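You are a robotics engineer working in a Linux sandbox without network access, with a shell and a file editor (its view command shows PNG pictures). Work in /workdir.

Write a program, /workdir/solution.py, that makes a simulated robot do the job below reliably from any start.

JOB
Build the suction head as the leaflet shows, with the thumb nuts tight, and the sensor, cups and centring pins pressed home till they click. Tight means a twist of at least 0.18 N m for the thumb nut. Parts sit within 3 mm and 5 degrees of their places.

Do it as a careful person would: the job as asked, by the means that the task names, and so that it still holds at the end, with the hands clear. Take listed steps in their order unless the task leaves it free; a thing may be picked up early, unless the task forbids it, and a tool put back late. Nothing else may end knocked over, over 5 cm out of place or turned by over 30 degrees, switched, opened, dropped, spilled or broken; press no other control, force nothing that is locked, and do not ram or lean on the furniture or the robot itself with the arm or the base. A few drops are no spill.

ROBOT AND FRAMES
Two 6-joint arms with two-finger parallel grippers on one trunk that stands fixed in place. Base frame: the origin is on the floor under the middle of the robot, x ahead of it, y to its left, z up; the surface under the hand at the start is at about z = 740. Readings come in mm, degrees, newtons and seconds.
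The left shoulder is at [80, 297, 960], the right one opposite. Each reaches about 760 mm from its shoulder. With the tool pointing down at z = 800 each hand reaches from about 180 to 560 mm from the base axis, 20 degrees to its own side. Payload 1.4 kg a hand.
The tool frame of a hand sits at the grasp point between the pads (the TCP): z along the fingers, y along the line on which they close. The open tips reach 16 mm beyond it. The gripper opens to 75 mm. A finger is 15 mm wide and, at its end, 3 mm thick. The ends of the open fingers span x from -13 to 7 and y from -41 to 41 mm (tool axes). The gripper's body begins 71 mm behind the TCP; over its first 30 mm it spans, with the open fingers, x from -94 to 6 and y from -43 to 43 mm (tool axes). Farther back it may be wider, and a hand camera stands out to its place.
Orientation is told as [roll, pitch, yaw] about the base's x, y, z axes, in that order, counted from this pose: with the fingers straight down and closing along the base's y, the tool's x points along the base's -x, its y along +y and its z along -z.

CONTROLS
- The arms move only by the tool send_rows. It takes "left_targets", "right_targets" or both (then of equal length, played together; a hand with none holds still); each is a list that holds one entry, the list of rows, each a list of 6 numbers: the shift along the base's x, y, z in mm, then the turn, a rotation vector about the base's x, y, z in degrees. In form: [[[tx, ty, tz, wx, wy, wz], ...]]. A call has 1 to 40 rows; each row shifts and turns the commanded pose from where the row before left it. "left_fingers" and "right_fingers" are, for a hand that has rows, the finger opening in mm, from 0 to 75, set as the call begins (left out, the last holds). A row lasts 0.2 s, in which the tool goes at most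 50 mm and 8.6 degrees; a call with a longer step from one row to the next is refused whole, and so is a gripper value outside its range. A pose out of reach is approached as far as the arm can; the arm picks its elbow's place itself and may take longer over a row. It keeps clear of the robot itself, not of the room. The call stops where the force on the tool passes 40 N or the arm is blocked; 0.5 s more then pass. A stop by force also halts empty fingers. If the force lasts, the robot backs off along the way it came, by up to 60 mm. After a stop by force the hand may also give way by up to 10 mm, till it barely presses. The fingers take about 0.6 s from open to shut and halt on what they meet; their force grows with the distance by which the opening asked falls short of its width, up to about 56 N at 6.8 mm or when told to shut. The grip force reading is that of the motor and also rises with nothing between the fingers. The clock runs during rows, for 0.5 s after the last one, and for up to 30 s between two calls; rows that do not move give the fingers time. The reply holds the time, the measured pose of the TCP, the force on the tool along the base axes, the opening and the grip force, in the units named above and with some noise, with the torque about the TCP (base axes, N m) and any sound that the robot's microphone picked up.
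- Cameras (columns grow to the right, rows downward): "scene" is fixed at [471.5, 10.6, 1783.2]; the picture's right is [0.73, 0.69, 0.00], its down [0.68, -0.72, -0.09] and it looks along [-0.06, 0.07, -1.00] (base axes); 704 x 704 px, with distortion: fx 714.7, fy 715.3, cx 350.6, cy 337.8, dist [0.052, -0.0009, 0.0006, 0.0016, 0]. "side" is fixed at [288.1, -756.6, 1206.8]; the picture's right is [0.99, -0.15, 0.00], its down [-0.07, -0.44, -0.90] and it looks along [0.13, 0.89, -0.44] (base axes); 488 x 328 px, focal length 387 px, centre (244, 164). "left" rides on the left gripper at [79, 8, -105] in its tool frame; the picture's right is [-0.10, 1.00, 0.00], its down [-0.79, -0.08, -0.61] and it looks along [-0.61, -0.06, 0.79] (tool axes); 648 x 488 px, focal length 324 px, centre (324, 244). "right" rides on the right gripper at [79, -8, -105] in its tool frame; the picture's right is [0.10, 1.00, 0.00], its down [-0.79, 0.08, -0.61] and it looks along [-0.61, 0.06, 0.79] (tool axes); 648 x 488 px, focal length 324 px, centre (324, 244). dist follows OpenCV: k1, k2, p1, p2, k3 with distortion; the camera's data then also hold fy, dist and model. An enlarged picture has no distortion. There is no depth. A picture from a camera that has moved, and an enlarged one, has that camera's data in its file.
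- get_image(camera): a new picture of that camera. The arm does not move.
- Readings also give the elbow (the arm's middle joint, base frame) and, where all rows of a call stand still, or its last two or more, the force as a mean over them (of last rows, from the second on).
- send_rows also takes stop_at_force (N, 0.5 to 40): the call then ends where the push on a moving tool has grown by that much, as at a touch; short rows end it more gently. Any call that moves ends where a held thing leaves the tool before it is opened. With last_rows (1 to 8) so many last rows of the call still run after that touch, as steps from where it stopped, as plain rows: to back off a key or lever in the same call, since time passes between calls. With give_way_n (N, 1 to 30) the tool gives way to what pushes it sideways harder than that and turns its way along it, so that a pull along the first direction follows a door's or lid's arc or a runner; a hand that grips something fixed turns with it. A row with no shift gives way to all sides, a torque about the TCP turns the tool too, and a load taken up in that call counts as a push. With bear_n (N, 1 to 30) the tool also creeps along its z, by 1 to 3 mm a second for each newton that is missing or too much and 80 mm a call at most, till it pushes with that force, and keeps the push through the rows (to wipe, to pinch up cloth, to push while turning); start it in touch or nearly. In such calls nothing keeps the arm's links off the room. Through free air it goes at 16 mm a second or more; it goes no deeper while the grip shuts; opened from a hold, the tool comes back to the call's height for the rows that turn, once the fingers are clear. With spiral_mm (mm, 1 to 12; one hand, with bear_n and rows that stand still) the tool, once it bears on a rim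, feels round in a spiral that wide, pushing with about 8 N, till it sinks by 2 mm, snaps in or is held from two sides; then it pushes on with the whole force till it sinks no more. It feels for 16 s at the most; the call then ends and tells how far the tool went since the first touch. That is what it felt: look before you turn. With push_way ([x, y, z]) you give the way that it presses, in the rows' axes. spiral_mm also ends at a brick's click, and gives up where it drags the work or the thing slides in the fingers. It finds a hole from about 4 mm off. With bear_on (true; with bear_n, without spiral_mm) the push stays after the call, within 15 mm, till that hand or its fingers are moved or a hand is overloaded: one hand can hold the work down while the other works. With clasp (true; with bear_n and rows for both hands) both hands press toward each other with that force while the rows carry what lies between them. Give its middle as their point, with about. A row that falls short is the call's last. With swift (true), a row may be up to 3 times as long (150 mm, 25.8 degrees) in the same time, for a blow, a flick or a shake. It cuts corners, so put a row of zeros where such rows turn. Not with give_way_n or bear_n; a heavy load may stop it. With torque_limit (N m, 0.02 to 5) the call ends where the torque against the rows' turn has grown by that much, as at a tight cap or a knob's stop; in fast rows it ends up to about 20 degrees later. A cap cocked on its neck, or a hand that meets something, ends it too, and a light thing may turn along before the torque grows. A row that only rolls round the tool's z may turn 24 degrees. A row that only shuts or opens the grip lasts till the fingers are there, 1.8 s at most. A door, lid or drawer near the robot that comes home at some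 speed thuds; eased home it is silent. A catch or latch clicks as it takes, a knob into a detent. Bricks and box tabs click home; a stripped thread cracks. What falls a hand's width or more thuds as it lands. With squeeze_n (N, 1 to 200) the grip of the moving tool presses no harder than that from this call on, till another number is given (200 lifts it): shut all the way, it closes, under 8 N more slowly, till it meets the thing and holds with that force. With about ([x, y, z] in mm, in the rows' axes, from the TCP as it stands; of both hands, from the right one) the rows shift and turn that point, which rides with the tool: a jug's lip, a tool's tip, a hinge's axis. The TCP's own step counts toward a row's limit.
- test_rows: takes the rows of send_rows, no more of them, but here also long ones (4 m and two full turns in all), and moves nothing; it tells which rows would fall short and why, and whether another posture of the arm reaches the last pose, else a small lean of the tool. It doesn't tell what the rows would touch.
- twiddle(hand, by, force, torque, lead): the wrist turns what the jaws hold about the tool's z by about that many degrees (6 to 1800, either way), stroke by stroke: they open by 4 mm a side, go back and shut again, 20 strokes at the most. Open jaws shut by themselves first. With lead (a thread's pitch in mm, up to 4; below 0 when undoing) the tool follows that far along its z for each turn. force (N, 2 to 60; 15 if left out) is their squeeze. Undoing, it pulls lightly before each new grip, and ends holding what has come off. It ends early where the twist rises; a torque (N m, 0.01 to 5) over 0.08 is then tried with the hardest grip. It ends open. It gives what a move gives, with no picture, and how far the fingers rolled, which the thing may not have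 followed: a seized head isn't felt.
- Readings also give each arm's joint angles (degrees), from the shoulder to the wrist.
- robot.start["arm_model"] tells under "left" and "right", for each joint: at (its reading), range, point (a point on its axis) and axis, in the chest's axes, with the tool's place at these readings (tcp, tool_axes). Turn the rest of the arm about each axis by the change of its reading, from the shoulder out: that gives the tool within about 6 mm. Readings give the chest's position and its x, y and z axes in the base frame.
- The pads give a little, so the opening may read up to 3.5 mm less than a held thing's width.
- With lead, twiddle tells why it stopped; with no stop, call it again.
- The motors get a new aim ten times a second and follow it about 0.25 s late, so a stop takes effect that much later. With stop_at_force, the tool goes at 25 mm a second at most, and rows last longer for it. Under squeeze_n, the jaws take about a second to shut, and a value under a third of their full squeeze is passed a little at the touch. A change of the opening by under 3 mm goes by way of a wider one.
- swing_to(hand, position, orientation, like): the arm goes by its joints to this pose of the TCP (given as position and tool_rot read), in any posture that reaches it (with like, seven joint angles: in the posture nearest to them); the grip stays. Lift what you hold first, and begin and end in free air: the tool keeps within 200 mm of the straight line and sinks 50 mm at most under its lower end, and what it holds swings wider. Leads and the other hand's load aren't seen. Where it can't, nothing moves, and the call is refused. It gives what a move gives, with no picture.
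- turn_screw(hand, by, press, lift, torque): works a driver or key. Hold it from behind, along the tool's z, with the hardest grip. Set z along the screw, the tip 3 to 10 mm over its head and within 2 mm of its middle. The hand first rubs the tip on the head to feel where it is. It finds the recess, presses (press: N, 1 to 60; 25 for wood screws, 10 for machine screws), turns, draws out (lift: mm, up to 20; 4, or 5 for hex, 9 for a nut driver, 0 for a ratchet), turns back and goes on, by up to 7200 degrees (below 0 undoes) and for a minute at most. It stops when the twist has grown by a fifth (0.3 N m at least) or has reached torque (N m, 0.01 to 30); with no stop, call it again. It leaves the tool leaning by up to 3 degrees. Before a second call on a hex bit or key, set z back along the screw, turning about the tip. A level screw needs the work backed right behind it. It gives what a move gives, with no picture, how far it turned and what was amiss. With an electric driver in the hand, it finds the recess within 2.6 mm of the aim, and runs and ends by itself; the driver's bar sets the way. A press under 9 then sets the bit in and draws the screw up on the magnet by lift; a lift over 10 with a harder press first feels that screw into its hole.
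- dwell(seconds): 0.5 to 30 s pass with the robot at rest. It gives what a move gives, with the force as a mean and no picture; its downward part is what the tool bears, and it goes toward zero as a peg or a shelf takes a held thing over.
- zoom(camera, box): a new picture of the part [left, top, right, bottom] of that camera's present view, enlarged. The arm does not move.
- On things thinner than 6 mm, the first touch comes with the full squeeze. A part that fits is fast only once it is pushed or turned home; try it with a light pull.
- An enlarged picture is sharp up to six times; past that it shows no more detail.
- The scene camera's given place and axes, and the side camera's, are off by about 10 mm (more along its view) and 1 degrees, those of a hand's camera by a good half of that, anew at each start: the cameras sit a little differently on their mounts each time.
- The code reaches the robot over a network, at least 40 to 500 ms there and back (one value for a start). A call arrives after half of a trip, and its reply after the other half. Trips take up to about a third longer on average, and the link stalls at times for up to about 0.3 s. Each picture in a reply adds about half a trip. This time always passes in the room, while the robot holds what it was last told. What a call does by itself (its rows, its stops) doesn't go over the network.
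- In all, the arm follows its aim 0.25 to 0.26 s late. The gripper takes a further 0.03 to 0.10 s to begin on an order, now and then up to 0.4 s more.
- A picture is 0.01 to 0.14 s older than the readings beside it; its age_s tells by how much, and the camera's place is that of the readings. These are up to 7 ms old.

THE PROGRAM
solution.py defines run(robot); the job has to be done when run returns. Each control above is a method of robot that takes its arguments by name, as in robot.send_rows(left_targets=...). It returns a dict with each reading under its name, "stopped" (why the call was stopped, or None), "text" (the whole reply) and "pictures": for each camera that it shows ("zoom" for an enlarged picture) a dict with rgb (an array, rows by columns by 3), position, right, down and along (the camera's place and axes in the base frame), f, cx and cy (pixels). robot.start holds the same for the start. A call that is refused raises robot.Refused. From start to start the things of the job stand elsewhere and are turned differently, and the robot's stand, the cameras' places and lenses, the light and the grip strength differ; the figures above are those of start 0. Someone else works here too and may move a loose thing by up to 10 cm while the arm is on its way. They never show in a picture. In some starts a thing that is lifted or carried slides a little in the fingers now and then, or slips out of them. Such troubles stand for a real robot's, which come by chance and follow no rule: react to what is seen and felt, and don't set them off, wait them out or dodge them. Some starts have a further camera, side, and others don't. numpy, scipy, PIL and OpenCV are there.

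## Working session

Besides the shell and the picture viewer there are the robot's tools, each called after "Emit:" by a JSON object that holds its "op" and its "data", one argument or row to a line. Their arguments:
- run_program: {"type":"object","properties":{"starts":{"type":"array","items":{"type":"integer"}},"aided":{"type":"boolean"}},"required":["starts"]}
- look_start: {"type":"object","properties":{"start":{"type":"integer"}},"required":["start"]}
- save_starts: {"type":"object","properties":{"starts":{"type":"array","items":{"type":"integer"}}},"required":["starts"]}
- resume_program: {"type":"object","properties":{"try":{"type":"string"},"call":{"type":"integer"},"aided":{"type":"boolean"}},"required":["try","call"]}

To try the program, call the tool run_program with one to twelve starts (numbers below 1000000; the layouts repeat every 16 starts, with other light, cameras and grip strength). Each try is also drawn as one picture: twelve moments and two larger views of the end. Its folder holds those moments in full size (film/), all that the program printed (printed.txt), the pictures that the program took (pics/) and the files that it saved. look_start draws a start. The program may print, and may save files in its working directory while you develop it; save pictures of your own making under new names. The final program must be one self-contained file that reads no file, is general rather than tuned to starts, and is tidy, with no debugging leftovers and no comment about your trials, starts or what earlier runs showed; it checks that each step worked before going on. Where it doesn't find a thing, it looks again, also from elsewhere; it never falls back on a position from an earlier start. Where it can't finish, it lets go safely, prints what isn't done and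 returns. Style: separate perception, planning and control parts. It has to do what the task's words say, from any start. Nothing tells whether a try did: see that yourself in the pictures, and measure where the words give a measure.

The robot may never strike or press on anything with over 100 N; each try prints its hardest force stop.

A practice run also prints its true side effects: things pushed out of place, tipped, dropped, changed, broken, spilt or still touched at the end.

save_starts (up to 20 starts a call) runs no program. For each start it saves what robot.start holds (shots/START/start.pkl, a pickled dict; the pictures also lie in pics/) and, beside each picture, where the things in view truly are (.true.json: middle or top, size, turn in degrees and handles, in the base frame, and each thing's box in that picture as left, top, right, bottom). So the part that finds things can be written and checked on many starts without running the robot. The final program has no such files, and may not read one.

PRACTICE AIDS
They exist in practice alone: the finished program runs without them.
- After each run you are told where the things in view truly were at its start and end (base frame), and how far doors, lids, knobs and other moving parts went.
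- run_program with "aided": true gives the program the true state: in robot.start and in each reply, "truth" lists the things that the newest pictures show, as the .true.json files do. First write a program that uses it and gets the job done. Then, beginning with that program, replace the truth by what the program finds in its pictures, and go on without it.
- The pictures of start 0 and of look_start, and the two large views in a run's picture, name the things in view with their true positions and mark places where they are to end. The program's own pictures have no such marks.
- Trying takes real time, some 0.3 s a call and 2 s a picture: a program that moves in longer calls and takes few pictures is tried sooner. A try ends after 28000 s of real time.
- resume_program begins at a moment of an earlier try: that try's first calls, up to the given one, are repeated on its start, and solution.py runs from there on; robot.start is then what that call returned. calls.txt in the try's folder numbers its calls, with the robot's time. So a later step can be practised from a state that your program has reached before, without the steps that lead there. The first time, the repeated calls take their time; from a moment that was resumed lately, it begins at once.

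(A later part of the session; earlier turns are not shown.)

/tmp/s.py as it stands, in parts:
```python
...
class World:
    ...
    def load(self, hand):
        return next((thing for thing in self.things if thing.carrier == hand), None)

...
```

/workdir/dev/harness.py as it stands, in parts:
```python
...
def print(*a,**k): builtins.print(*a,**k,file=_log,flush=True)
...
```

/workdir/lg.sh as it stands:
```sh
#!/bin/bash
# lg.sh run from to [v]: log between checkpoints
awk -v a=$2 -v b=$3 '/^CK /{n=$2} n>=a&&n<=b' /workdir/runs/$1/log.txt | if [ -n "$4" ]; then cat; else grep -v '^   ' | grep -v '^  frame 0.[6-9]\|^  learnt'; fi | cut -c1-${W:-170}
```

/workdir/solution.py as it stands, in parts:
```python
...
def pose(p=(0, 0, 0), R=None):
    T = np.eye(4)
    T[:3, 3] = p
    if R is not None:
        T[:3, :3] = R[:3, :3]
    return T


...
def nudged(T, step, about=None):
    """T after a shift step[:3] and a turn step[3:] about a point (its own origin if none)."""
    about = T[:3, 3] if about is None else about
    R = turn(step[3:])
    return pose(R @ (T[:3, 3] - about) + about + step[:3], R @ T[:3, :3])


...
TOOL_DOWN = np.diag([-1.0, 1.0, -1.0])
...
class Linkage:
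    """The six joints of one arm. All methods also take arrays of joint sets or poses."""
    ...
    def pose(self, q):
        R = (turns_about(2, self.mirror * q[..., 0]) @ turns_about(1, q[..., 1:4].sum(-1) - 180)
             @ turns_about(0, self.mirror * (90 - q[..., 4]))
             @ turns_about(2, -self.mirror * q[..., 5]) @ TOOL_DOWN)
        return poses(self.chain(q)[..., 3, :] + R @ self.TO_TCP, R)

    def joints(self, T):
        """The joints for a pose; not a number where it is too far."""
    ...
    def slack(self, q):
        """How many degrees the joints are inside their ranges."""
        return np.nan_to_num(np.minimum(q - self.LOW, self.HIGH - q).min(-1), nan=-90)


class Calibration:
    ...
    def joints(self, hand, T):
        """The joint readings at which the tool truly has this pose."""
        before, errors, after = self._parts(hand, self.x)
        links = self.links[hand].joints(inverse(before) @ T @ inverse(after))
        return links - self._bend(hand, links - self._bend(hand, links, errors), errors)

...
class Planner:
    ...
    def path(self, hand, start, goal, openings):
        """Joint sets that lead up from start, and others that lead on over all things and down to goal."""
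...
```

```bash
cd /workdir && ./lg.sh 021_start104 1184 1184 v | grep '^   \|dipped' | cut -c1-150 | head -14; echo; ./lg.sh 021_start98 1182 1182 v | grep '^   \|dipped' | cut -c1-150 | sed -n 1,40p; echo; ./lg.sh 021_start98 947 947 | grep -v '^  frame\|^  pic\|rail' | cut -c1-150 | head -16
```

```text
   go [ -8. -37.  62. -40.   3. -17.] [ 13.  93.  29. -35.  24.  35.] [ 0. -1.  0.]
   go [ -9.   3.  26.  -2.  -2. -29.] [ 14.  98.  23. -30.  24.  37.] [-0.4 -1.4 -1.2]
   trim [ 2.  -2.4] [  0.   0.   0. -65.   0.  53.] [  -8.   -2.   81. -121.   -5.   32.]
   trim [ 0.8 -0.3] [ 0.  0.  0.  0.  0. 74.] [  1.  -6.  28. -13.  -1.  61.]
   trim [ 0.5 -1. ] [  0.   0.   0. -24.   0.   0.] [-5. -1. 49.  2.  3.  5.]
   trim [ 1.9 -2.6] [  0.   0.   0. -68.   0.  37.] [ 2.  1. 13. 56. -0. 12.]
   trim [ 3.3 -5.4] [   0.    0.    0. -136.    0.    0.] [ -6. -35.  62. -57.  -6.  -5.]
   trim [ 3.4 -5.2] [   0.    0.    0. -132.    0.   30.] [ -3. -10.  12. -21.  12.  37.]
  dipped 5.65 [[-4.33, -4.74, -0.56]]
   go [ -3. -65. -11. 169.   7.   7.] [  0.  97. -80. -30. -31.  14.] [-3.8 -3.8  6.2]
   go [-16.  14. -14.  20.  -3.  -6.] [-14. -80. -80.  44.   0.  -4.] [ 0.5 -1.1 -0.3]
   go [ -1. -32.  63. -22. -10.   8.] [-16.  97. -78. -30. -31.  -6.] [-1.4 -0.8 -0.2]
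   trim [ 0.8 -3.2] [   0.    0.    0.  -72.    0. -123.] [  -2.    8.   70. -104.    3. -142.]
   trim [ 1. -1.] [  0.   0.   0. -28.   0.  48.] [ -0.  -4.  15. -22.   1.  30.]

   go [ 5. 34. -1. 23. 16.  1.] [  6.  94.  53. -68. -14.   0.] [-1.1 -1.  -2.8]
   go [  4.  32. -73. 100.  33. -16.] [ -9.  90.  53. -71. -16. -15.] [-0.4 -1.3  0.5]
   trim [ 2.  -2.5] [  0.   0.   0. -84.   0.  83.] [ -3. -14.   6.  -4.  -3.  57.]
   trim [ 2.2 -2.8] [  0.   0.   0. -90.   0.  69.] [  8.   2. -25. -54.   6.  65.]
  dipped 0.59 [[-1.55, -1.87, -0.83]]
   go [  6. -43. -86. 167.  17.  10.] [  3. -59.  59. -71. -20.  38.] [-1.6 -1.3  6.9]
   go [ -4.  19. -13.  42.   4.   3.] [ -7. -59. -41.  17.  -5.   1.] [-0.8 -1.3 -1.1]
   go [  8.  -3. -32.  56.  -5.  -9.] [ 22.   7. -39. -71. -20.  54.] [-1.1  0.1  1.5]
   trim [ 1.5 -2.6] [   0.    0.    0.    0.  -51. -300.] [  -9.    8.  -16.   56.  -52. -325.]
   trim [ 1.5 -2.1] [   0.    0.    0.    0.  -47. -300.] [  -3.   -6.   -3.   51.  -45. -289.]
   trim [ 1.4 -2.3] [   0.    0.    0.    0.  -37. -300.] [  -6.    1.   -4.   61.  -53. -344.]
   trim [ 1.2 -2.4] [   0.    0.    0.    0.  -26. -300.] [   4.   -3.   -6.   46.    4. -302.]
   trim [ 1.5 -1.7] [   0.    0.    0.    0.  -36. -291.] [  -3.   -6.   -0.   62.  -36. -313.]
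   trim [ 1.6 -2.2] [   0.    0.    0.    0.  -30. -300.] [  -7.    7.  -37.   61.  -46. -271.]
  dipped 1.86 [[-3.16, -2.36, -1.25]]
   go [ 14. -36. -68. 167. -19.   9.] [ 37.  86. -35. -71.  54.  63.] [-3.6 -0.7  5.6]
   go [  9.  -7. -36.  51.   8. -22.] [ 16. -61. -35.  17.   6.   1.] [-0.5  0.2  2.1]
   go [ 5.  3. 13. 22.  9.  3.] [ 37. -58.  59. -71.  54.  63.] [-1.3 -0.9 -0.9]
   trim [ 0.3 -3. ] [   0.    0.    0.    0.   18. -300.] [ -14.    4.   13.   63.   10. -333.]
   trim [ 2.4 -2.5] [   0.    0.    0.    0.  -41. -300.] [  -8.   -3.    3.   38.  -39. -295.]
   trim [ 1.8 -2.2] [   0.    0.    0.    0.  -23. -300.] [  -6.    0.   -1.   28.  -28. -309.]
   trim [ 1.  -1.3] [   0.    0.    0.    0.    0. -194.] [   4.   -2.   26.   36.    6. -177.]
   trim [ 1.5 -2.4] [   0.    0.    0.    0.    0. -300.] [  -1.    0.   13.   30.    2. -292.]
   trim [ 1.4 -1.9] [   0.    0.    0.    0.    0. -290.] [   1.   -3.  -10.   53.    1. -318.]
  dipped 1.88 [[-1.89, -3.57, -1.24]]
   go [ 12. -72.   3. 104.  -1.   9.] [ 36.  86. -31. -71. -19.  63.] [-3.2 -1.4  5.5]
   go [ -2.   4.  11.  17.   0. -11.] [ -1. -60. -31.  17.  -1.  -7.] [-0.8 -0.9 -0.8]
   go [  3.  11. -17.  43.  -1.  -9.] [ 36.  86. -32. -71. -19.  63.] [-1.1 -0.6 -0.2]
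   trim [ 3.6 -2.2] [   0.    0.    0.    0.  -51. -300.] [  -8.   14.  -30.   53.  -24. -334.]
   trim [ 2.3 -1.2] [   0.    0.    0.    0.  -33. -275.] [  -8.   -8.   -3.   63.  -20. -281.]
   trim [ 2.2 -1.9] [   0.    0.    0.    0.  -15. -300.] [  -3.   -1.   -3.   33.  -22. -259.]
   trim [ 1.  -1.8] [   0.    0.    0.    0.   14. -256.] [  -6.   -2.  -25.   55.   16. -284.]
   trim [ 1.1 -1. ] [   0.    0.    0.    0.    0. -178.] [   3.    3.  -28.   65.   -3. -172.]
   trim [ 0.7 -1.9] [   0.    0.    0.    0.   28. -247.] [  -2.   -6.  -21.   81.   27. -249.]
  dipped 2.93 [[-4.46, -1.55, -0.62]]
   go [  17.  -13. -111.  194.  -27.   -2.] [ 36.  85.  57. -71.  53.  63.] [-3.6 -0.2  5.8]
   go [ -0.   8. -30.  42.  -4.   4.] [  1. -61. -30.  17.  -5.   6.] [-0.5 -0.3  0.7]
   go [ 10.  31. -61.  40.  50.  -0.] [-10.  85. -27. -71.  53. -15.] [ 0.8 -0.2  0.1]
   trim [ 0.6 -0.9] [   0.    0.    0.    0.    0. -123.] [   2.   -2.  -17.   66.   -1. -136.]
   trim [ 0.9 -2.2] [   0.    0.    0.    0.   35. -300.] [  10.    6.  -21.   41.   71. -271.]

CK 947
 LEG seat 0.0 2052.2
  sight suction cup 0.67 501 [ 0.4 -0.1  0.2  0.1 -3.1 -0.3] along -0.1 sd [0.6 0.1 0.9 2.1 0.3 0.8]
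  misses [[-0.25, -2.27, 20.97]] tilt 2.3
  sight suction cup 0.65 502 [ 0.  0. -0.  0.  0. -0.] along -0.1 sd [0.5 0.1 0.6 2.1 0.2 0.8]
  misses [[-2.51, -2.38, 12.67]] tilt 0.5
  dipped 0.47 [[-0.69, 0.2, -0.58]]
  pushed [[0.23, 0.98, -3.62]]
  wiggled [[0.5, -0.75, -4.89]]
  sight suction cup 0.62 453 [ 0. -0.  0. -0. -0.  0.] along -0.0 sd [0.5 0.1 0.7 2.3 0.3 0.9]
  misses [[0.22, 0.57, 5.36]] tilt 0.7
  sight suction cup 0.65 509 [ 0.7 -0.  -0.8  0.   0.   0. ] along -4.2 sd [0.4 0.1 0.5 2.3 0.2 0.9]
  misses [[-2.82, -2.08, 16.64]] tilt 0.2
  dipped 0.84 [[-1.11, -0.64, 0.27]]
  pushed [[0.97, 2.25, 0.36]]
  wiggled [[1.02, 0.88, -0.17]]
```

```bash
cd /workdir && sed -n 1186,1192p runs/021_start104/calls.txt | cut -c1-400; cat dev/harness.py | head -120; sed -n 60,180p src/f_arm.py
```

```text
1186 2936.1 s get_image
1187 2936.6 s zoom
1188 2940.3 s send_rows
1189 2940.7 s get_image
1190 2941.2 s zoom
1191 2945.4 s send_rows
1192 2947.3 s send_rows


# ---------------- development harness ----------------
import pickle, time, os, sys, traceback
np.set_printoptions(suppress=True,linewidth=200,precision=1)
class Logged:
    def __init__(s,robot,n=0,verbose=1):
        s.robot=robot; s.start=robot.start; s.Refused=robot.Refused; s.log=[]; s.n=n; s.verbose=verbose
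    def __getattr__(s,name):
        if name.startswith('__') or name=='robot': raise AttributeError(name)
        def call(**kw):
            try: r=getattr(s.robot,name)(**kw)
            except s.Refused as e: print('REFUSED',name,e); raise
            s.n+=1
            s.log.append(dict(name=name,kw=kw,n=s.n,r={k:v for k,v in r.items() if k not in('pictures','text')},pics={c:{k:v for k,v in p.items() if k!='rgb'} for c,p in r['pictures'].items()}))
            extra=[l for l in r['text'].split('\n') if not l.startswith(('left_','right_','time_s','chest','truth')) and 'joints allow' not in l] if not r['pictures'] else []
            if extra and s.verbose: print('  #%d %s t=%s'%(s.n,name,r.get('time_s')),' | '.join(extra)[:400])
            return r
        return call
    def save(s): pickle.dump(s.log,open('log.pkl','wb'))
def overlay(eye,things,name):
    v=eye.views[-1]; im=v.rgb[:,:,::-1].copy(); B=inverse(eye.camera()); R=eye.world.body.robot
    for t in set(things):
        for u in visible_edges(v,t.kind.shape,B@eye.world.pose(t),eye.world.screens(eye.camera(),[t]),7)[1].round().astype(int): im[u[1]:u[1]+2,u[0]:u[0]+2]=(0,255,255) if t is things[0] else (255,0,255)
    cv2.imwrite('o%04d%s.jpg'%(R.n,name),im,[1,85]); print('  pic',R.n,name)
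    R.log[-1]['note']=dict(tag=name,hand=eye.hand,camera=eye.camera(),things=[(t.kind.name,eye.world.pose(t),t.carrier) for t in eye.world.things],which=eye.world.things.index(things[0]),hands=[(eye.world.carrier_pose(h),eye.world.body.opening(h)) for h in HANDS])
import builtins
_log=open('log.txt','w') if 'runs' in os.getcwd() else sys.stdout
def print(*a,**k): builtins.print(*a,**k,file=_log,flush=True)
def say(*a): builtins.print(*a); print(*a)
def guarded(f,R):
    try: f()
    except Exception as e: print(traceback.format_exc()); say('EXC',repr(e)[:150])
    finally: R.save(); say('cpu %.0f calls %d'%(time.process_time(),R.n))
KINDS={k.name:k for k in (FRAME,SENSOR_TRAY,PIN_TRAY,SENSOR,BLOCK,SLEEVE,RAIL,NUT,CUP,PIN)}
def report(J,e):
    print(traceback.format_exc() if not isinstance(e,Trouble) else '',end=''); J.troubles.append(repr(e)); (say if J.troubles.count(repr(e))<4 else print)('TROUBLE',J.robot.n,repr(e)[:110])
    if J.troubles.count(repr(e))>9 or J.world.body.readings['time_s']>4200: J.PATIENCE=0
def survey_overlay(J,v):
    W=J.world; im=v.rgb[:,:,::-1].copy(); B=inverse(J.survey.camera)
    for t in W.things:
        for u in visible_edges(v,t.kind.shape,B@W.pose(t),[Placed(o.kind.shape,B@W.pose(o)) for o in W.things if o is not t and np.linalg.norm((W.pose(o)-W.pose(t))[:2,3])<160],6)[1].round().astype(int): im[u[1]:u[1]+2,u[0]:u[0]+2]=(0,255,255)
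    cv2.imwrite('o%04dsurvey.jpg'%J.robot.n,im,[1,85]); print('SURVEY',J.robot.n,len(W.things),W.calibration.frame()[:3,3],sorted((round(t.score,2),t.kind.name) for t in W.things if t.carrier=='table' and hasattr(t,'score'))[:2])
def checkpoint(J):
    W=J.world; c=W.calibration; ix=lambda t: W.things.index(t) if t in W.things else None; seats=sum(J.steps,[])
    d=dict(n=J.robot.n,x=c.x,P=c.P,first=c.frame_at_first,things=[(t.kind.name,t.local,t.doubt,t.carrier) for t in W.things],ground=None if W.ground is None else np.float32(W.ground),top=W.table_top,camera=J.survey.camera,
      arms={h:(a.aim,a.leads,a.held_width,a.shut) for h,a in J.arms.items()},cal=J.calibrated,stale=(J.frame_stale,J.things_stale,J.legs_in_hand),audited=J.audited,absences=[(k.name,p) for k,p in W.absences],fail=J.planner.failures,seats=[(ix(s.part),s.done,s.fast,s.pushes) for s in seats],
      route=J.route and J.route.part.carrier in HANDS and J.route.part in W.things and (ix(J.route.part),seats.index(J.route.seat)),scene={k:(np.zeros_like(v) if k=='rgb' else v) for k,v in J.robot.start['pictures']['scene'].items()})
    import gzip; pickle.dump(d,gzip.open('ck%04d.pkl'%J.robot.n,'wb',1)); print('CK',J.robot.n)
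    if J.robot.n>J.saved+150: J.saved=J.robot.n; J.robot.save()
def restore(J,f,last):
    import gzip; d=pickle.load(gzip.open(f)); W=J.world; c=W.calibration; J.robot.n=d['n']
    c.x,c.P,c.frame_at_first=d['x'],d['P'],d['first']; W.things=[W.frame]+[Thing(KINDS[k],l,o,ca) for k,l,o,ca in d['things'][1:]]
    W.ground,W.table_top,J.survey.camera,J.calibrated,(J.frame_stale,J.things_stale,J.legs_in_hand),J.planner.failures=np.float64(d['ground']),d['top'],d['camera'],d['cal'],d['stale'],d['fail']
    for h,a in J.arms.items(): a.aim,a.leads,a.held_width,a.shut=d['arms'][h]
    J.robot.start=dict(J.robot.start,pictures=dict(scene=d['scene']))
    J.audited=d.get('audited',True); W.absences=[(KINDS[k],p) for k,p in d.get('absences',())]
    real=leaflet_steps
    def steps(frame):
        seats=[]
        for k,step in enumerate(real(frame)):
            for s,(i,*more) in zip(step,d['seats'][len(seats):]): s.part=None if i is None else W.things[i]; s.done,s.fast,s.pushes=more
            seats+=step
            if d['route'] and J.route is None and d['route'][1]<len(seats): J.route=Route(J.planner,W.things[d['route'][0]],seats[d['route'][1]])
            if len(seats)<len(d['seats']): J.steps.append(step)
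            elif k<=last: yield step
    globals()['leaflet_steps']=steps
Job.saved=0; Job.troubles=[]
def end(J): say('END',sum(s.done for s in sum(J.steps,[])),'of 20, t',J.world.body.readings['time_s'],'troubles',len(J.troubles))
def run(robot):
    R=Logged(robot); J=Job(R); guarded(J.run,R); end(J)
def resume(robot,ck,last=9):
    R=Logged(robot); J=Job(R); restore(J,ck,last); real=Arm.relax; left=[2]
    def relax(a):
        if left[0]: left[0]-=1
        else: real(a)
    Arm.relax=relax
    guarded(J.run,R); end(J)
        up = wrist[..., 2] - self.NECK * np.cos(pitch)
        cosine = (out ** 2 + up ** 2 - self.UPPER ** 2 - self.FORE ** 2) / (2 * self.UPPER * self.FORE)
        elbow = np.arccos(np.where(np.abs(cosine) < 1, cosine, np.nan))
        lift = np.arctan2(out, up) - np.arctan2(self.FORE * np.sin(elbow),
                                                self.UPPER + self.FORE * np.cos(elbow))
        yaw = np.arcsin(np.clip(M[..., 1, 2], -1, 1))
        roll = np.arctan2(M[..., 1, 0], M[..., 1, 1])
        q = np.degrees(np.stack([self.mirror * np.radians(swing), lift, elbow, pitch - lift - elbow,
                                 self.mirror * yaw, -self.mirror * roll], -1))
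        return q + (0, 0, self.BEND, -self.BEND, 90, 0)

    def within_range(self, q):
        return np.clip(q, self.LOW + 0.2, self.HIGH - 0.2)

    def slack(self, q):
        """How many degrees the joints are inside their ranges."""
        return np.nan_to_num(np.minimum(q - self.LOW, self.HIGH - q).min(-1), nan=-90)


class Calibration:
    """A Kalman filter over the errors of both arms and the place of the frame.

    For each arm it holds the joints' offsets and sag, the error of the hand camera's mount and a
    remainder that is forgotten as the arm moves on. It learns from every sight of the frame.
    """

    BASE, FRAME_PLACE = slice(0, 6), slice(6, 9)
    JOINTS, TOOL, MOUNT, REST = slice(0, 9), slice(9, 15), slice(15, 21), slice(21, 27)
    REST_SPREAD = np.array([0.8, 0.8, 0.8, 0.2, 0.2, 0.2])
    PIVOT = np.array([450.0, 0, 740])

    def __init__(self):
        self.links = {hand: Linkage(hand) for hand in HANDS}
        self.frame_at_first = np.eye(4)
        per_arm = np.r_[[2.5] * 6, [1.0] * 3, [1.0] * 3, [0.3] * 3, [5.0] * 3, [0.4] * 3,
                        self.REST_SPREAD]
        spread = np.r_[20, 20, 8, 0.3, 0.3, 1.2, [0.01] * 3, per_arm, per_arm]
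        self.x, self.P = np.zeros(len(spread)), np.diag(spread ** 2)
        self.own = {hand: 9 + 27 * k + np.arange(27) for k, hand in enumerate(HANDS)}

    def _parts(self, hand, x):
        own = x[self.own[hand]]
        before = nudged(np.eye(4), x[self.BASE], self.PIVOT)
        after = nudged(np.eye(4), own[self.TOOL] + own[self.REST])
        return before, own[self.JOINTS], after

    def _bend(self, hand, q, errors):
        """How far the links stand from the joints' readings."""
        chain = self.links[hand].chain(q)
        out = np.linalg.norm((chain - chain[..., 3:, :])[..., :2], axis=-1)
        pitch = np.radians(q[..., 1:4].sum(-1))
        loads = np.stack([out[..., 0] / 400 - 1, out[..., 1] / 250 - 1, np.sin(pitch)], -1)
        return errors[:6] + (loads * errors[6:]) @ np.eye(6)[1:4]

    def tool(self, hand, q, x=None):
        """The true pose of the tool at these joint readings."""
        before, errors, after = self._parts(hand, self.x if x is None else x)
        return before @ self.links[hand].pose(q + self._bend(hand, q, errors)) @ after

    def joints(self, hand, T):
        """The joint readings at which the tool truly has this pose."""
        before, errors, after = self._parts(hand, self.x)
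        links = self.links[hand].joints(inverse(before) @ T @ inverse(after))
        return links - self._bend(hand, links - self._bend(hand, links, errors), errors)

    def mount(self, hand, x=None):
        """The pose of the hand camera in the tool frame."""
        s = self.links[hand].mirror
        right, along = unit([0.0972 * s, 0.9953, 0]), unit([-0.6096, 0.0595 * s, 0.7905])
        down = unit(np.cross(along, right))
        nominal = pose([79.3, -7.75 * s, -104.6], np.c_[np.cross(down, along), down, along])
        return nudged(nominal, (self.x if x is None else x)[self.own[hand]][self.MOUNT])

    def camera(self, hand, q, x=None):
        return self.tool(hand, q, x) @ self.mount(hand, x)

    def frame(self, x=None):
        dx, dy, yaw = (self.x if x is None else x)[self.FRAME_PLACE]
        return nudged(self.frame_at_first, np.array([dx, dy, 0, 0, 0, yaw]))

    def _slopes(self, seen, about):
        """How the pose seen(x) changes with the state, as steps about a point."""
        T = seen(self.x)
        return np.array([step_between(T, seen(self.x + 1e-3 * d), about) / 1e-3
                         for d in np.eye(len(self.x))]).T

    def expect(self, seen, about):
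        """The covariance of the pose seen(x), which is one as a camera sees it."""
        H = self._slopes(seen, about)
        return H @ self.P @ H.T

    def learn(self, seen, sighting, floor):
        """Takes in a sighting of the pose seen(x); floor is the covariance it can't get under."""
        noise = np.linalg.inv(sighting.information + 1e-6 * np.eye(6)) + floor
        before = self.x.copy()
        for _ in range(2):
            H = self._slopes(seen, sighting.about)
            back = step_between(sighting.T, seen(self.x), sighting.about)
            gain = self.P @ H.T @ np.linalg.inv(H @ self.P @ H.T + noise)
            self.x = before + gain @ (H @ (self.x - before) - back)
        self.P -= gain @ H @ self.P
        self.P = (self.P + self.P.T) / 2

    def arm_moved(self, hand, degrees):
        keep = 0.9 * math.exp(-degrees / 60)
        rest = self.own[hand][self.REST]
        self.x[rest] *= keep
        self.P[rest] *= keep
        self.P[:, rest] *= keep
        self.P[rest, rest] += (1 - keep ** 2) * self.REST_SPREAD ** 2

    def frame_disturbed(self, shift, yaw):
        at = np.arange(len(self.x))[self.FRAME_PLACE]
        self.P[at, at] += np.array([shift, shift, yaw]) ** 2

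    def frame_seen_at(self, T, first):
        """Takes the frame's pose from the fixed camera. The first one defines the world's axes."""
        if first or np.abs(step_between(self.frame(), T)).max() > 1.0:
            at = np.arange(len(self.x))[self.FRAME_PLACE]
            self.frame_at_first, self.x[at], self.P[at], self.P[:, at] = T, 0, 0, 0
            self.frame_disturbed(*((0.01, 0.01) if first else (0.7, 0.3)))
```

```bash
cd /workdir && cat > dev/t_q.py <<'EOF'
import pickle,sys,numpy as np
np.set_printoptions(suppress=True,linewidth=200,precision=1)
run,a,b=sys.argv[1],int(sys.argv[2]),int(sys.argv[3])
L=pickle.load(open(f'/workdir/runs/{run}/log.pkl','rb'))
for e in L:
    if a<=e['n']<=b and e['name'] in('send_rows','swing_to'):
        h='left' if 'left_targets' in e['kw'] or e['kw'].get('hand')=='left' else 'right'
        r=e['r']; print(e['n'],e['name'][:5],h[0],np.array(r[h+'_joint angles']),np.array(r[h+'_position']),np.array(r[h+'_wrist_force']),len(e['kw'].get(h+'_targets',[[]])[0]),r['stopped'] or '')
EOF
python3 dev/t_q.py 021_start104 1184 1198; python3 dev/t_q.py 021_start98 1190 1212;  python3 dev/t_q.py 021_start110 484 486; python3 dev/t_q.py 021_start110 778 781; python3 dev/t_q.py 021_start96 714 717;  python3 dev/t_q.py 021_start111 519 526
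```

```text
1184 send_ r [ 30.8  19.4   0.  126.6  34.   88.1 -16.7] [ 280.5 -176.9  798.9] [-0.9  0.4 -2.4] 6 
1185 send_ r [40.5 47.   0.  62.2 70.4 88.5  6.8] [374.7 -18.6 875.5] [-2.4 -2.5  1.1] 9 
1188 send_ r [40.9 47.4  0.  63.3 69.2 88.8  7. ] [372.5 -17.3 867.7] [-0.8 -0.7  1.2] 3 
1191 send_ r [40.8 47.4  0.  64.2 67.9 88.7  7.3] [373.6 -16.6 864. ] [2.6 1.6 0. ] 6 
1192 send_ r [40.8 47.4  0.  64.4 67.9 88.7  8. ] [372.8 -16.6 863.3] [2.1 2.2 0. ] 5 
1193 send_ r [40.8 47.4  0.  64.8 68.  88.7  8. ] [371.2 -18.5 861.6] [-0.9  0.  -0.3] 5 
1194 send_ r [40.8 47.3  0.  65.1 68.4 88.8  8.1] [368.8 -20.3 861.5] [1.5 0.6 1.5] 6 
1195 send_ r [40.8 47.   0.  65.7 67.9 88.8  8.1] [369.  -20.5 861.3] [-2.4 -1.7 -0.5] 5 
1196 send_ r [40.7 46.9  0.  65.8 67.7 88.8  8.5] [369.6 -20.4 861.4] [0.7 0.6 0.6] 5 
1197 send_ r [40.7 46.8  0.  66.  67.6 88.9  8.4] [369.3 -20.8 861.1] [4.4 3.  3.3] 5 
1198 send_ r [40.7 47.4  0.  65.  68.3 88.7  8.4] [369.7 -20.1 860.9] [-2.  -1.2  2.9] 6 
1190 send_ r [ 40.8  46.    0.   65.   57.6  76.6 -54.2] [423.2  18.5 867.1] [-1.1 -1.9 -0.3] 6 
1191 send_ r [ 40.8  47.3   0.   64.8  58.2  76.6 -54.4] [420.8  15.5 857. ] [-3.1 -2.6  1.2] 5 
1192 send_ r [ 40.8  46.    0.   67.1  56.1  76.6 -54.3] [420.4  15.8 857.9] [3.5 3.5 2.8] 7 
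1193 send_ r [ 40.8  46.1   0.   67.1  56.2  76.6 -54.5] [420.1  15.7 856.7] [-1.5  0.   4. ] 24 
1196 send_ r [ 40.8  46.    0.   67.1  56.3  76.6 -54.7] [419.9  15.4 857.7] [-2.8 -1.6  0.1] 2 
1197 send_ r [ 40.7  45.9   0.   66.   58.   76.6 -54.6] [419.1  14.  863.2] [ 0.6  0.5 -0.4] 5 
1198 send_ r [ 40.8  45.9   0.   65.4  57.9  76.3 -54.6] [420.5  17.6 866. ] [-3.  -2.7 -1.8] 3 
1201 send_ r [ 40.8  45.9   0.   65.4  58.3  75.9 -57.8] [421.1  17.4 866. ] [-2.5 -1.3 -0.9] 6 
1202 send_ r [ 40.7  45.9   0.   65.2  58.9  75.4 -60.7] [421.1  17.4 866.5] [-2.6 -3.  -1.3] 6 
1203 send_ r [ 40.7  45.9   0.   65.2  59.5  74.9 -64.2] [421.1  17.3 866.5] [-1.7 -1.8 -0.1] 6 
1204 send_ r [ 40.7  45.9   0.   65.1  60.   74.9 -67.2] [421.9  17.1 866.9] [-0.5  0.2  0.4] 6 
1205 send_ r [ 40.7  45.9   0.   65.   60.7  74.5 -70.3] [421.7  16.9 867.3] [-3.1 -2.5 -0.9] 6 
1206 send_ r [ 40.6  45.9   0.   64.8  61.2  74.1 -73. ] [422.4  17.7 868.4] [-1.4 -0.8 -0.9] 6 
1207 send_ r [ 40.6  47.4   0.   64.7  61.6  74.1 -73.2] [419.3  15.1 856.9] [-2.6 -1.9  1.4] 5 
1208 send_ r [ 40.9  47.8   0.   64.   62.1  74.3 -73.1] [418.6  16.8 856.8] [-3.8 -3.3  2.8] 6 
1209 send_ r [ 40.8  47.9   0.   63.9  62.4  74.2 -73.4] [418.9  16.2 856.8] [2.6 2.  5.2] 24 
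1212 send_ r [ 40.6  47.7   0.   63.3  63.2  74.2 -73.5] [419.6  14.8 860.1] [-0.6  0.  -0.4] 2 
484 send_ r [28.3 72.1  0.  32.3 39.6 76.4 28.5] [584.4  50.1 829.1] [-10.7  -5.6   0.6] 21 
485 swing r [28.3 72.6  0.  31.7 39.8 76.4 28.4] [584.8  50.7 827.5] [ 7.9  3.9 -0.9] 0 
486 send_ r [28.3 70.5  0.  29.9 41.9 76.4 28.4] [587.5  51.9 857.2] [8.3 4.5 0.3] 6 
778 send_ l [-74.9   0.1   0.  105.   70.4  90.    0.2] [124.7 538.9 975. ] [1.8 0.4 1.2] 23 
779 send_ r [28.  73.5  0.  30.9 43.3 79.7 49.2] [582.1  48.4 821.1] [3.4 1.5 0.8] 26 
780 swing r [28.  73.5  0.  31.5 43.  79.7 49.2] [581.3  48.4 817.7] [-3.6 -2.4 -0.5] 0 
781 send_ r [28.  71.6  0.  30.4 44.8 79.7 49.2] [583.   48.5 841.1] [10.1  4.9 -0.3] 5 
714 send_ l [ 36.1  28.    0.  105.9  52.8  95.7 -89.2] [365.6 152.1 833. ] [-0.4 -0.6  3.3] 1 
715 send_ l [ 11.3  22.5   0.  113.6  38.2  80.7  97.9] [402.2 160.5 839.3] [ 6.1 -0.6 -0.2] 30 
716 swing l [ 11.2  22.6   0.  113.6  37.7  80.8  98. ] [404.7 160.9 839.3] [ 1.5 -0.4 -0.5] 0 
717 send_ l [ 11.1  19.6   0.  110.1  44.4  80.8  97.9] [404.9 161.9 868.4] [-0.6 -0.1 -2.2] 5 
519 send_ l [ -9.   20.8   0.  145.3  24.1  78.5  61.3] [238.2 256.3 761.3] [-0.5 -1.  -0.8] 1 
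520 send_ l [ -8.9  13.4   0.  143.9  32.3  78.6  61.5] [240.7 256.5 791.2] [-0.2 -0.3 -3.2] 5 
521 send_ l [23.4 37.3  0.  70.1 42.3 57.3 78.1] [487.1 -22.1 985.1] [-3.8  1.5 -1.2] 15 
522 send_ r [ 21.3   7.2   0.  155.9 -75.8  73.8  50.4] [410.4 -78.5 987.4] [-0.2  0.   2.1] 21 
523 send_ r [ 21.3   6.2   0.  156.2 -75.6  73.7  50.4] [408.5 -79.  991.6] [ 3.  -0.5 -1.8] 3 
526 send_ r [ 23.4  14.8   0.  147.6 -75.4  76.2  50.1] [441.6 -55.5 983.7] [-2.4 -2.   1.9] 6 
```

```bash
cd /workdir && cat > dev/t_off.py <<'EOF'
import pickle,sys,numpy as np
sys.path.insert(0,'/workdir')
import solution as S
from solution import *
np.set_printoptions(suppress=True,linewidth=200,precision=1)
def track(run,h):
    L=pickle.load(open(f'/workdir/runs/{run}/log.pkl','rb')); K=Linkage(h); T=None; out=[]
    def rd(r): return pose(r[h+'_position'],Rotation.from_euler('xyz',r[h+'_tool_rot'],degrees=True).as_matrix()@TOOL_DOWN)
    for e in L:
        kw,r=e['kw'],e['r']
        if e['name']=='swing_to' and kw['hand']==h:
            T=pose(kw['position'],Rotation.from_euler('xyz',kw['orientation'],degrees=True).as_matrix()@TOOL_DOWN); out.append((e['n'],'SW',K.joints(rd(r))-K.joints(T),K.joints(T),None))
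        elif e['name']=='send_rows' and h+'_targets' in kw:
            way=[]
            for row in kw[h+'_targets'][0]: T=nudged(T,np.array(row)); way.append(K.joints(T))
            out.append((e['n'],'st' if r['stopped'] else '',K.joints(rd(r))-K.joints(T),K.joints(T),np.array(way)))
    return out
if __name__=='__main__':
    run,h,a,b=sys.argv[1],sys.argv[2],int(sys.argv[3]),int(sys.argv[4])
    O=track(run,h); K=Linkage(h)
    blk=[]
    for n,t,d,q,way in O:
        if a<=n<=b:
            if len(sys.argv)>5: builtins.print(n,t,d,q,'' if way is None else (len(way),K.slack(way).min().round(1)))
            else:
                blk.append(d)
                if len(blk)==12 or t: builtins.print(n,t,np.median(blk,0),np.max(blk,0),np.min(blk,0)); blk=[]
EOF
python3 dev/t_off.py 021_start104 right 800 1300; echo;  python3 dev/t_off.py 021_start98 right 700 1300
```

```text
813  [ 0.1  0.7 -0.8  0.8  0.   0. ] [ 0.1  1.1 -0.   1.4  0.3  0.6] [-0.1  0.  -1.2  0.1 -0.2 -0.9]
827  [ 0.1  0.7 -0.8  0.8  0.  -0. ] [ 0.1  1.  -0.1  1.3  0.5  0.9] [-0.   0.  -1.3  0.1 -0.2 -0.8]
841  [ 0.   0.6 -0.6  0.6 -0.   0. ] [ 0.4  1.1 -0.   1.   0.1  0.7] [-0.  -0.  -1.2 -0.2 -0.1 -2.3]
968  [ 0.4  0.  -0.2  0.3 -0.1 -0.4] [0.9 1.2 0.2 0.7 0.7 0.5] [ 0.1 -1.3 -0.8 -0.5 -0.3 -2.7]
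971 SW [ 0.3 -0.   0.   0.  -0.  -0.1] [0.4 0.1 0.5 2.4 0.9 0.6] [-0.1 -1.3 -0.1 -0.1 -0.1 -0.8]
1057  [ 0.   0.  -0.  -0.   0.   0.1] [0.2 1.2 1.3 0.4 0.5 0.7] [-0.1 -1.1 -0.7 -1.  -0.3 -0.3]
1075  [-0.  -0.3 -0.   0.1 -0.1 -0.1] [0.1 1.  0.8 0.8 0.2 0.5] [-0.2 -1.5 -0.4 -2.1 -0.3 -0.5]
1093  [-0.  -0.   0.3  0.1  0.   0. ] [0.1 0.7 1.4 0.9 0.2 0.3] [-0.1 -1.6 -0.4 -1.2 -0.3 -0.3]
1109  [-0.  -0.1  0.5  1.1  0.  -0.1] [0.  1.  1.  3.2 0.3 0.3] [-0.2 -1.3 -0.  -0.2 -0.4 -0.8]
1127  [-0.   0.   0.5 -0.1 -0.  -0.1] [0.1 0.9 1.3 1.4 0.4 0.6] [-0.2 -1.4  0.2 -0.8 -0.2 -0.5]
1143  [ 0.  -0.1  0.4 -0.1  0.   0.1] [0.2 0.9 1.5 1.2 0.4 0.5] [-0.1 -1.7 -0.8 -1.4 -0.6 -0.6]
1161  [ 0.1 -0.7  0.3 -0.3 -0.  -0. ] [0.2 0.9 1.4 0.7 0.6 0.1] [-0.  -1.8 -0.3 -1.5 -0.4 -0.4]
1181  [-0.  -0.4  0.1 -0.   0.  -0. ] [0.3 0.9 1.  0.3 0.3 0.4] [-0.2 -1.5 -0.2 -0.5 -0.5 -0.6]
1197  [-0.1 -0.2  0.2  0.3 -0.1 -0.5] [0.1 0.6 0.8 2.1 0.1 0.1] [-0.2 -1.3 -0.2 -0.4 -0.3 -0.8]
1213  [ 0.  -0.1  0.3  0.2 -0.  -0. ] [0.2 0.9 1.4 2.  0.4 0.5] [-0.  -1.6 -0.1 -0.2 -0.1 -0.7]
1229  [-0.1 -0.3  0.5  0.3 -0.1 -0.4] [0.  0.7 1.5 1.3 0.1 0. ] [-0.1 -2.1 -0.1 -0.5 -0.4 -0.8]
1245  [-0.  -0.4  0.7  0.5 -0.  -0.2] [0.2 0.7 1.8 1.8 0.4 0.3] [-0.1 -1.9 -0.2 -0.3 -0.2 -0.8]
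1261  [ 0.  -0.2  0.4  0.1 -0.   0. ] [0.1 0.8 1.5 2.1 0.4 0.2] [-0.  -2.3  0.1 -0.3 -0.5 -0.7]
1279  [-0.  -1.2  0.4  0.1 -0.1 -0. ] [0.2 0.7 1.3 2.  0.1 0.3] [-0.2 -1.8 -0.5 -0.5 -0.3 -0.6]
1297  [-0.  -0.2  0.4  0.1  0.3  0.1] [0.1 0.5 0.9 2.  1.2 0.6] [-0.2 -1.6 -0.8 -0.8 -0.4 -0.2]

798  [-0.  -0.1 -0.2  0.9 -0.2 -0.1] [0.1 0.9 0.2 1.4 0.5 0.2] [-0.5 -0.9 -0.8  0.2 -0.9 -0.8]
816  [-0.1 -0.1 -0.   0.6 -0.3 -0.2] [ 0.1  1.1  0.2  1.9 -0.1  0.2] [-0.2 -1.1 -1.4 -1.3 -0.9 -0.9]
832  [-0.1 -0.1 -0.1  0.7 -0.4 -0.3] [ 0.   1.2  0.1  1.4 -0.1  0.1] [-0.4 -1.4 -0.9 -0.9 -1.5 -0.9]
850  [-0.2 -0.2 -0.2  0.1 -0.4 -0.1] [-0.1  1.   1.1  1.6 -0.1  0.2] [-0.4 -2.7 -2.2 -3.  -1.2 -0.7]
893  [-0.3 -0.7 -0.5  0.9 -0.6 -0.4] [-0.   0.9  0.4  2.3 -0.1  0.1] [-0.8 -1.2 -1.8 -0.2 -1.6 -1. ]
909  [-0.1 -0.   0.   0.6 -0.3 -0.1] [ 0.   1.   0.6  2.  -0.1  0.2] [-0.4 -1.5 -1.1 -1.1 -0.8 -0.8]
925  [-0.1 -0.2 -0.   0.1 -0.3 -0.1] [ 0.   0.9  0.9  1.  -0.1  0.1] [-0.2 -2.7 -1.9 -3.  -1.1 -0.6]
955  [-0.4 -0.  -0.   0.9 -0.3 -0.3] [0.4 1.  0.8 2.  0.4 0.5] [-0.7 -1.2 -0.8 -0.3 -1.  -1. ]
971  [-0.2 -0.1 -0.   0.8 -0.5 -0.3] [-0.   0.4  0.4  1.8 -0.2  0. ] [-0.7 -1.3 -0.8 -2.1 -1.5 -0.9]
987  [-0.2 -0.2  0.   0.3 -0.6 -0.3] [-0.1  0.4  0.5  1.7 -0.3  0.2] [-0.6 -1.5 -0.7 -2.4 -1.5 -0.8]
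1005  [-0.2 -0.2  0.   0.2 -0.5 -0.4] [-0.   0.3  0.6  2.  -0.1  0.4] [-0.5 -1.7 -0.8 -2.  -1.3 -0.9]
1023  [-0.2 -0.1  0.   0.7 -0.4 -0.5] [-0.   0.2  0.4  2.2  0.  -0.1] [-0.5 -1.4 -0.8 -1.6 -1.1 -1.1]
1041  [-0.2 -0.1  0.   1.  -0.5 -0.6] [-0.   0.3  0.3  2.2 -0.2  0. ] [-0.6 -1.7 -0.8 -1.7 -1.3 -0.9]
1057  [-0.1 -0.1  0.  -0.1 -0.5  0. ] [0.1 0.4 0.5 1.8 0.  0.3] [-0.3 -1.7 -0.6 -2.3 -1.3 -0.2]
1075  [-0.2 -0.7 -0.  -0.  -0.4 -0.2] [0.1 0.3 0.6 1.7 0.2 0.2] [-0.2 -2.2 -1.6 -8.  -0.8 -0.8]
1095  [-0.2 -0.2 -0.1  0.8 -0.2 -0.2] [0.1 0.7 0.4 1.3 0.4 0.1] [-0.5 -0.8 -0.8 -0.3 -0.9 -0.9]
1111  [-0.1 -0.  -0.1  0.8 -0.2 -0.3] [ 0.   0.9  0.3  2.1 -0.   0.1] [-0.4 -1.2 -1.7 -0.1 -1.4 -0.7]
1127  [-0.1 -0.  -0.1  0.5 -0.1 -0.2] [0.  0.6 1.  1.3 0.  0.3] [-0.4 -1.3 -0.7 -0.4 -1.4 -0.8]
1143  [-0.1 -0.  -0.2  0.8 -0.2 -0.4] [ 0.   0.6  0.2  2.  -0.1  0.1] [-0.4 -1.5 -0.9 -0.2 -1.3 -1. ]
1159  [-0.1 -0.1 -0.1  0.5 -0.2 -0.4] [ 0.1  0.7  0.7  1.3 -0.  -0. ] [-0.4 -1.4 -0.7 -0.5 -1.3 -1. ]
1175  [-0.1 -0.1  0.   0.7 -0.2 -0.3] [0.  0.7 0.6 1.9 0.  0.1] [-0.4 -1.3 -0.9 -0.2 -1.4 -0.8]
1193  [-0.  -0.6 -0.2  0.5 -0.  -0.2] [0.1 0.8 0.4 2.4 0.5 0. ] [-0.3 -1.6 -1.5 -0.7 -1.1 -0.6]
1209  [-0.  -0.1 -0.   0.5  0.2 -0.1] [0.  0.8 0.3 2.4 0.5 0.3] [-0.2 -1.2 -1.  -0.  -0.7 -0.6]
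1225  [-0.1 -0.  -0.   0.4  0.  -0. ] [0.  0.6 0.3 1.8 0.3 0.3] [-0.3 -1.6 -1.2  0.3 -0.5 -0.6]
1241  [-0.  -0.1 -0.2  0.6  0.   0. ] [0.  0.6 0.4 2.7 0.6 0.6] [-0.3 -1.4 -1.7  0.  -0.8 -0.7]
1257  [ 0.  -0.1 -0.2  0.5  0.   0.1] [0.2 0.7 0.3 1.7 0.5 0.6] [-0.1 -1.5 -0.9  0.1 -0.1 -0.3]
1277  [ 0.  -0.4  0.   0.4  0.1 -0. ] [0.2 1.  1.4 1.6 1.  0.3] [-0.4 -2.  -1.2 -0.7 -0.7 -0.7]
1293  [-0.1 -0.1  0.8 -0.  -0.2 -0.2] [0.  0.5 2.1 2.3 0.1 0. ] [-0.3 -1.8  0.3 -1.  -1.1 -1.3]
```

```bash
cd /workdir && cat > dev/t_off2.py <<'EOF'
import pickle,sys,numpy as np
sys.path.insert(0,'/workdir')
from solution import *
np.set_printoptions(suppress=True,linewidth=200,precision=2)
def track(L,h,f):
    K=Linkage(h); T=None; out=[]
    def rd(r): return pose(r[h+'_position'],Rotation.from_euler('xyz',r[h+'_tool_rot'],degrees=True).as_matrix()@TOOL_DOWN)
    for e in L:
        kw,r=e['kw'],e['r']
        if e['name']=='swing_to' and kw['hand']==h:
            T=pose(kw['position'],Rotation.from_euler('xyz',kw['orientation'],degrees=True).as_matrix()@TOOL_DOWN)
        elif e['name']=='send_rows' and h+'_targets' in kw:
            for row in kw[h+'_targets'][0]: T=nudged(T,f(np.array(row)))
            out.append(K.joints(rd(r))-K.joints(T))
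    D=np.nan_to_num(np.array(out)); n=len(D)//20
    return np.median(D[:n*20].reshape(n,20,6),1)
for run,h in (('021_start98','right'),('021_start104','right'),('021_start111','right'),('021_start109','left'),('021_start96','left')):
    L=pickle.load(open(f'/workdir/runs/{run}/log.pkl','rb'))
    for name,f in (('exact',lambda r:r),('.1',lambda r:r.round(1)),('.01',lambda r:r.round(2)),('dead',lambda r:r*np.repeat([np.linalg.norm(r[:3])>.05,np.linalg.norm(r[3:])>.05],3))):
        builtins.print(run,name,np.sqrt((track(L,h,f)**2).mean(0)))
EOF
python3 dev/t_off2.py
```

```text
021_start98 exact [0.1  0.36 0.23 0.51 0.27 0.19]
021_start98 .1 [0.18 0.78 1.39 1.3  0.47 1.5 ]
021_start98 .01 [0.1  0.36 0.23 0.53 0.25 0.19]
021_start98 dead [0.08 0.37 0.23 0.4  0.19 0.23]
021_start104 exact [0.07 0.27 0.43 0.3  0.12 0.15]
021_start104 .1 [0.18 1.61 2.07 3.29 0.66 5.34]
021_start104 .01 [0.06 0.27 0.44 0.3  0.13 0.2 ]
021_start104 dead [0.07 0.26 0.41 0.31 0.11 0.11]
021_start111 exact [0.39 0.29 0.16 0.2  0.17 0.58]
021_start111 .1 [0.97 1.5  2.32 2.61 3.14 1.97]
021_start111 .01 [0.44 0.26 0.23 0.21 0.14 0.63]
021_start111 dead [0.39 0.29 0.15 0.21 0.17 0.53]
021_start109 exact [0.09 0.36 0.18 0.38 0.18 0.11]
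021_start109 .1 [0.25 0.7  1.05 0.9  0.55 1.41]
021_start109 .01 [0.09 0.34 0.21 0.38 0.19 0.11]
021_start109 dead [0.09 0.34 0.23 0.36 0.19 0.12]
021_start96 exact [0.05 0.26 0.13 0.13 0.1  0.09]
021_start96 .1 [0.26 1.31 2.71 2.77 0.67 2.44]
021_start96 .01 [0.05 0.29 0.15 0.14 0.1  0.11]
021_start96 dead [0.06 0.28 0.12 0.09 0.14 0.1 ]
```

```bash
cd /workdir && python3 - <<'EOF'
s=open('dev/t_off2.py').read()
s=s[:s.index('for run,h in')]+'''
n=np.linalg.norm
H=[('exact',lambda r:r)]
for w in (.03,.057,.1,.2): H.append(('rot%.2f'%w,lambda r,w=w:r*np.repeat([1,n(r[3:])>w],3)))
for w in (.05,.1,.3): H.append(('sh%.2f'%w,lambda r,w=w:r*np.repeat([n(r[:3])>w,1],3)))
Ls=[(pickle.load(open(f'/workdir/runs/{run}/log.pkl','rb')),h) for run,h in (('021_start98','right'),('021_start104','right'),('021_start109','left'),('021_start96','left'))]
for name,f in H:
    builtins.print(name,np.mean([np.sqrt((track(L,h,f)**2).mean(0)) for L,h in Ls],0))
'''
open('dev/t_off3.py','w').write(s)
EOF
python3 dev/t_off3.py
```

```text
exact [0.08 0.31 0.25 0.33 0.17 0.14]
rot0.03 [0.08 0.32 0.26 0.31 0.16 0.15]
rot0.06 [0.08 0.31 0.25 0.29 0.16 0.14]
rot0.10 [0.11 0.37 0.39 0.38 0.24 0.2 ]
rot0.20 [0.19 0.65 1.03 1.15 0.51 0.46]
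sh0.05 [0.08 0.31 0.24 0.33 0.17 0.14]
sh0.10 [0.1  0.33 0.27 0.33 0.17 0.15]
sh0.30 [0.51 0.48 0.62 0.54 0.17 0.47]
```

```bash
cd /workdir && python3 - <<'EOF'
import re,glob,collections,numpy as np
D=collections.defaultdict(list)
for f in sorted(glob.glob('/workdir/runs/02[01]_*/log.txt')):
    L=open(f).read().split('\n')
    for i,l in enumerate(L):
        m=re.match(r'  find (.*?) ([\d.]+) (\d+) \[(.*?)\] was',l)
        if m:
            w=max(float(x) for x in re.findall(r'\((-?[\d.]+),',m.group(4)))
            pic=next(x for x in L[i:] if x.startswith('  pic')).split()[1]
            D[m.group(1)].append((w,float(m.group(2)),int(m.group(3)),f.split('/')[3][4:].replace('start',''),pic))
for k,v in D.items():
    a=np.array([x[:3] for x in v]); print(k,len(v),'worth',np.percentile(a[:,0],[5,25,50]).round(2),'count',np.percentile(a[:,2],[5,25,50]))
    print('    ',[x for x in v if x[0]<0.45 or x[2]<0.4*np.median(a[:,2])])
EOF
grep -c 'not found' runs/02[01]_*/log.txt | tr '\n' ' ' | sed 's/runs.//g; s/.log.txt//g'; cat src/c_shapes.py | sed -n 1,144p | grep -n 'DARK\|PALE\|GREEN\|mark\|ORANGE'; grep -n 'def mark_bonus' -A16 src/*.py
```

```text
vacuum block 26 worth [0.65 0.77 0.86] count [424.75 445.75 460.  ]
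     []
sensor 25 worth [0.66 0.94 0.99] count [189. 198. 203.]
     [(0.32, 0.86, 232, '103', '68')]
spacer sleeve 116 worth [-0.7   0.22  0.86] count [151.5 219.  273.5]
     [(0.42, 0.51, 295, '81', '159'), (0.39, 0.55, 323, '84', '86'), (0.02, 0.29, 161, '86', '122'), (-0.15, 0.01, 89, '86', '135'), (0.12, 0.28, 257, '86', '148'), (0.06, 0.24, 215, '86', '161'), (-0.56, 0.72, 121, '86', '174'), (0.18, 0.46, 183, '86', '187'), (0.2, 0.55, 164, '86', '204'), (-0.84, 0.53, 219, '86', '223'), (0.02, 0.19, 218, '86', '236'), (0.09, 0.45, 187, '86', '249'), (0.23, 0.5, 219, '86', '252'), (0.19, 0.36, 153, '86', '269'), (-0.31, 0.01, 223, '86', '282'), (0.17, 0.28, 175, '86', '295'), (0.17, 0.52, 233, '86', '308'), (0.27, 0.46, 147, '86', '326'), (0.13, 0.3, 217, '86', '344'), (0.08, 0.37, 294, '86', '357'), (-0.04, 0.15, 191, '86', '370'), (0.05, 0.22, 204, '86', '383'), (-0.09, 0.11, 147, '86', '396'), (-0.7, 0.61, 225, '86', '409'), (-0.79, 0.56, 165, '86', '422'), (-0.77, 0.59, 180, '86', '436'), (0.15, 0.29, 205, '86', '449'), (0.21, 0.34, 163, '86', '462'), (-0.77, 0.57, 195, '86', '475'), (-0.83, 0.29, 169, '86', '489'), (-0.7, 0.68, 124, '86', '502'), (0.02, 0.23, 205, '86', '515'), (0.03, 0.23, 266, '86', '528')]
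cup rail 44 worth [0.6  0.68 0.77] count [175.95 220.75 248.5 ]
     [(-0.03, 0.16, 174, '87', '205')]
thumb nut 88 worth [0.38 0.86 1.  ] count [209.05 252.   286.5 ]
     [(-0.25, 0.11, 270, '80', '286'), (0.31, 0.51, 141, '100', '482'), (0.32, 0.47, 353, '100', '485'), (0.43, 0.57, 249, '100', '806'), (0.46, 0.69, 104, '110', '525'), (0.31, 0.48, 61, '110', '777'), (0.36, 0.72, 48, '110', '906')]
suction cup 92 worth [0.71 0.86 0.97] count [294.55 368.25 524.5 ]
     [(0.73, 0.84, 186, '84', '816'), (0.39, 0.49, 283, '88', '941')]
centring pin 28 worth [0.52 0.58 0.62] count [ 71.7  199.75 207.  ]
     [(0.64, 0.88, 71, '83', '1311'), (0.51, 0.76, 66, '87', '1296'), (0.68, 0.94, 73, '98', '1345')]
020_start80:0 020_start81:0 020_start82:0 020_start83:0 020_start84:0 020_start85:0 020_start86:0 020_start87:0 020_start88:0 020_start89:0 021_start100:2 021_start102:0 021_start103:10 021_start104:0 021_start106:1 021_start107:1 021_start108:0 021_start109:0 021_start110:5 021_start111:0 021_start96:1 021_start98:1 58:GREEN = ((-0.25, -0.085), (-0.22, -0.06), (45, 190))
59:PALE = ((-0.08, 0.12), (-0.2, 0.08), (105, 400))
60:DARK = ((-0.16, 0.1), (-0.2, 0.1), (0, 115))
62:ORANGE = ((0.3, 1.2), (-2.5, -0.5), (40, 300))
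77:             tints=[PALE], period=360, deck=(120, 70, PLATE_TOP))
81:                   tints=[DARK], period=360, deck=(145, 65, TRAY_TOP))
85:                tints=[DARK], period=360, deck=(145, 65, TRAY_TOP))
87:              tints=[DARK, ORANGE], cap=ORANGE, weight=0.5)
96:              tints=[DARK], reversible=True, bore=4.6, weight=0.3)
111:           tints=[PALE], weight=0.4)
src/d_fit.py:43:    def mark_bonus(self, kind, T):
src/d_fit.py-44-        """A bonus if a thing at T shows its coloured cap or its dark bore where it should, else a penalty."""
src/d_fit.py-45-        if kind.cap:
src/d_fit.py-46-            ends = np.outer(np.r_[3:12:2, kind.height - np.r_[3:12:2]], Z)
src/d_fit.py-47-            seen, (low, high) = traits(self.sample(self.tone, self.project(apply(T, ends)))), np.array(kind.cap).T
src/d_fit.py-48-            foot, top = ((seen > low) & (seen < high)).all(1).reshape(2, -1).mean(1)
src/d_fit.py-49-            return 0.4 * float(top - foot)
src/d_fit.py-50-        facing = -unit(T[:3, 3]) @ T[:3, 2]
src/d_fit.py-51-        if kind.bore and abs(facing) > 0.6:
src/d_fit.py-52-            ring, end = turns_about(2, np.arange(0, 360, 30)) @ X * kind.bore, (facing > 0) * kind.height * Z
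src/d_fit.py-53-            inside, around = (np.median(self.sample(self.tone, self.project(apply(T, size * ring + end))))
src/d_fit.py-54-                              for size in (0.5, 1.5))
src/d_fit.py-55-            return float(np.interp((inside + 3) / (around + 3), (0.6, 0.9), (0.1, -0.25)))
src/d_fit.py-56-        return 0.0
src/d_fit.py-57-
src/d_fit.py-58-    def slopes(self, stride):
src/d_fit.py-59-        """How clear an edge lies near each stride-th pixel, for eight directions of its normal."""
```

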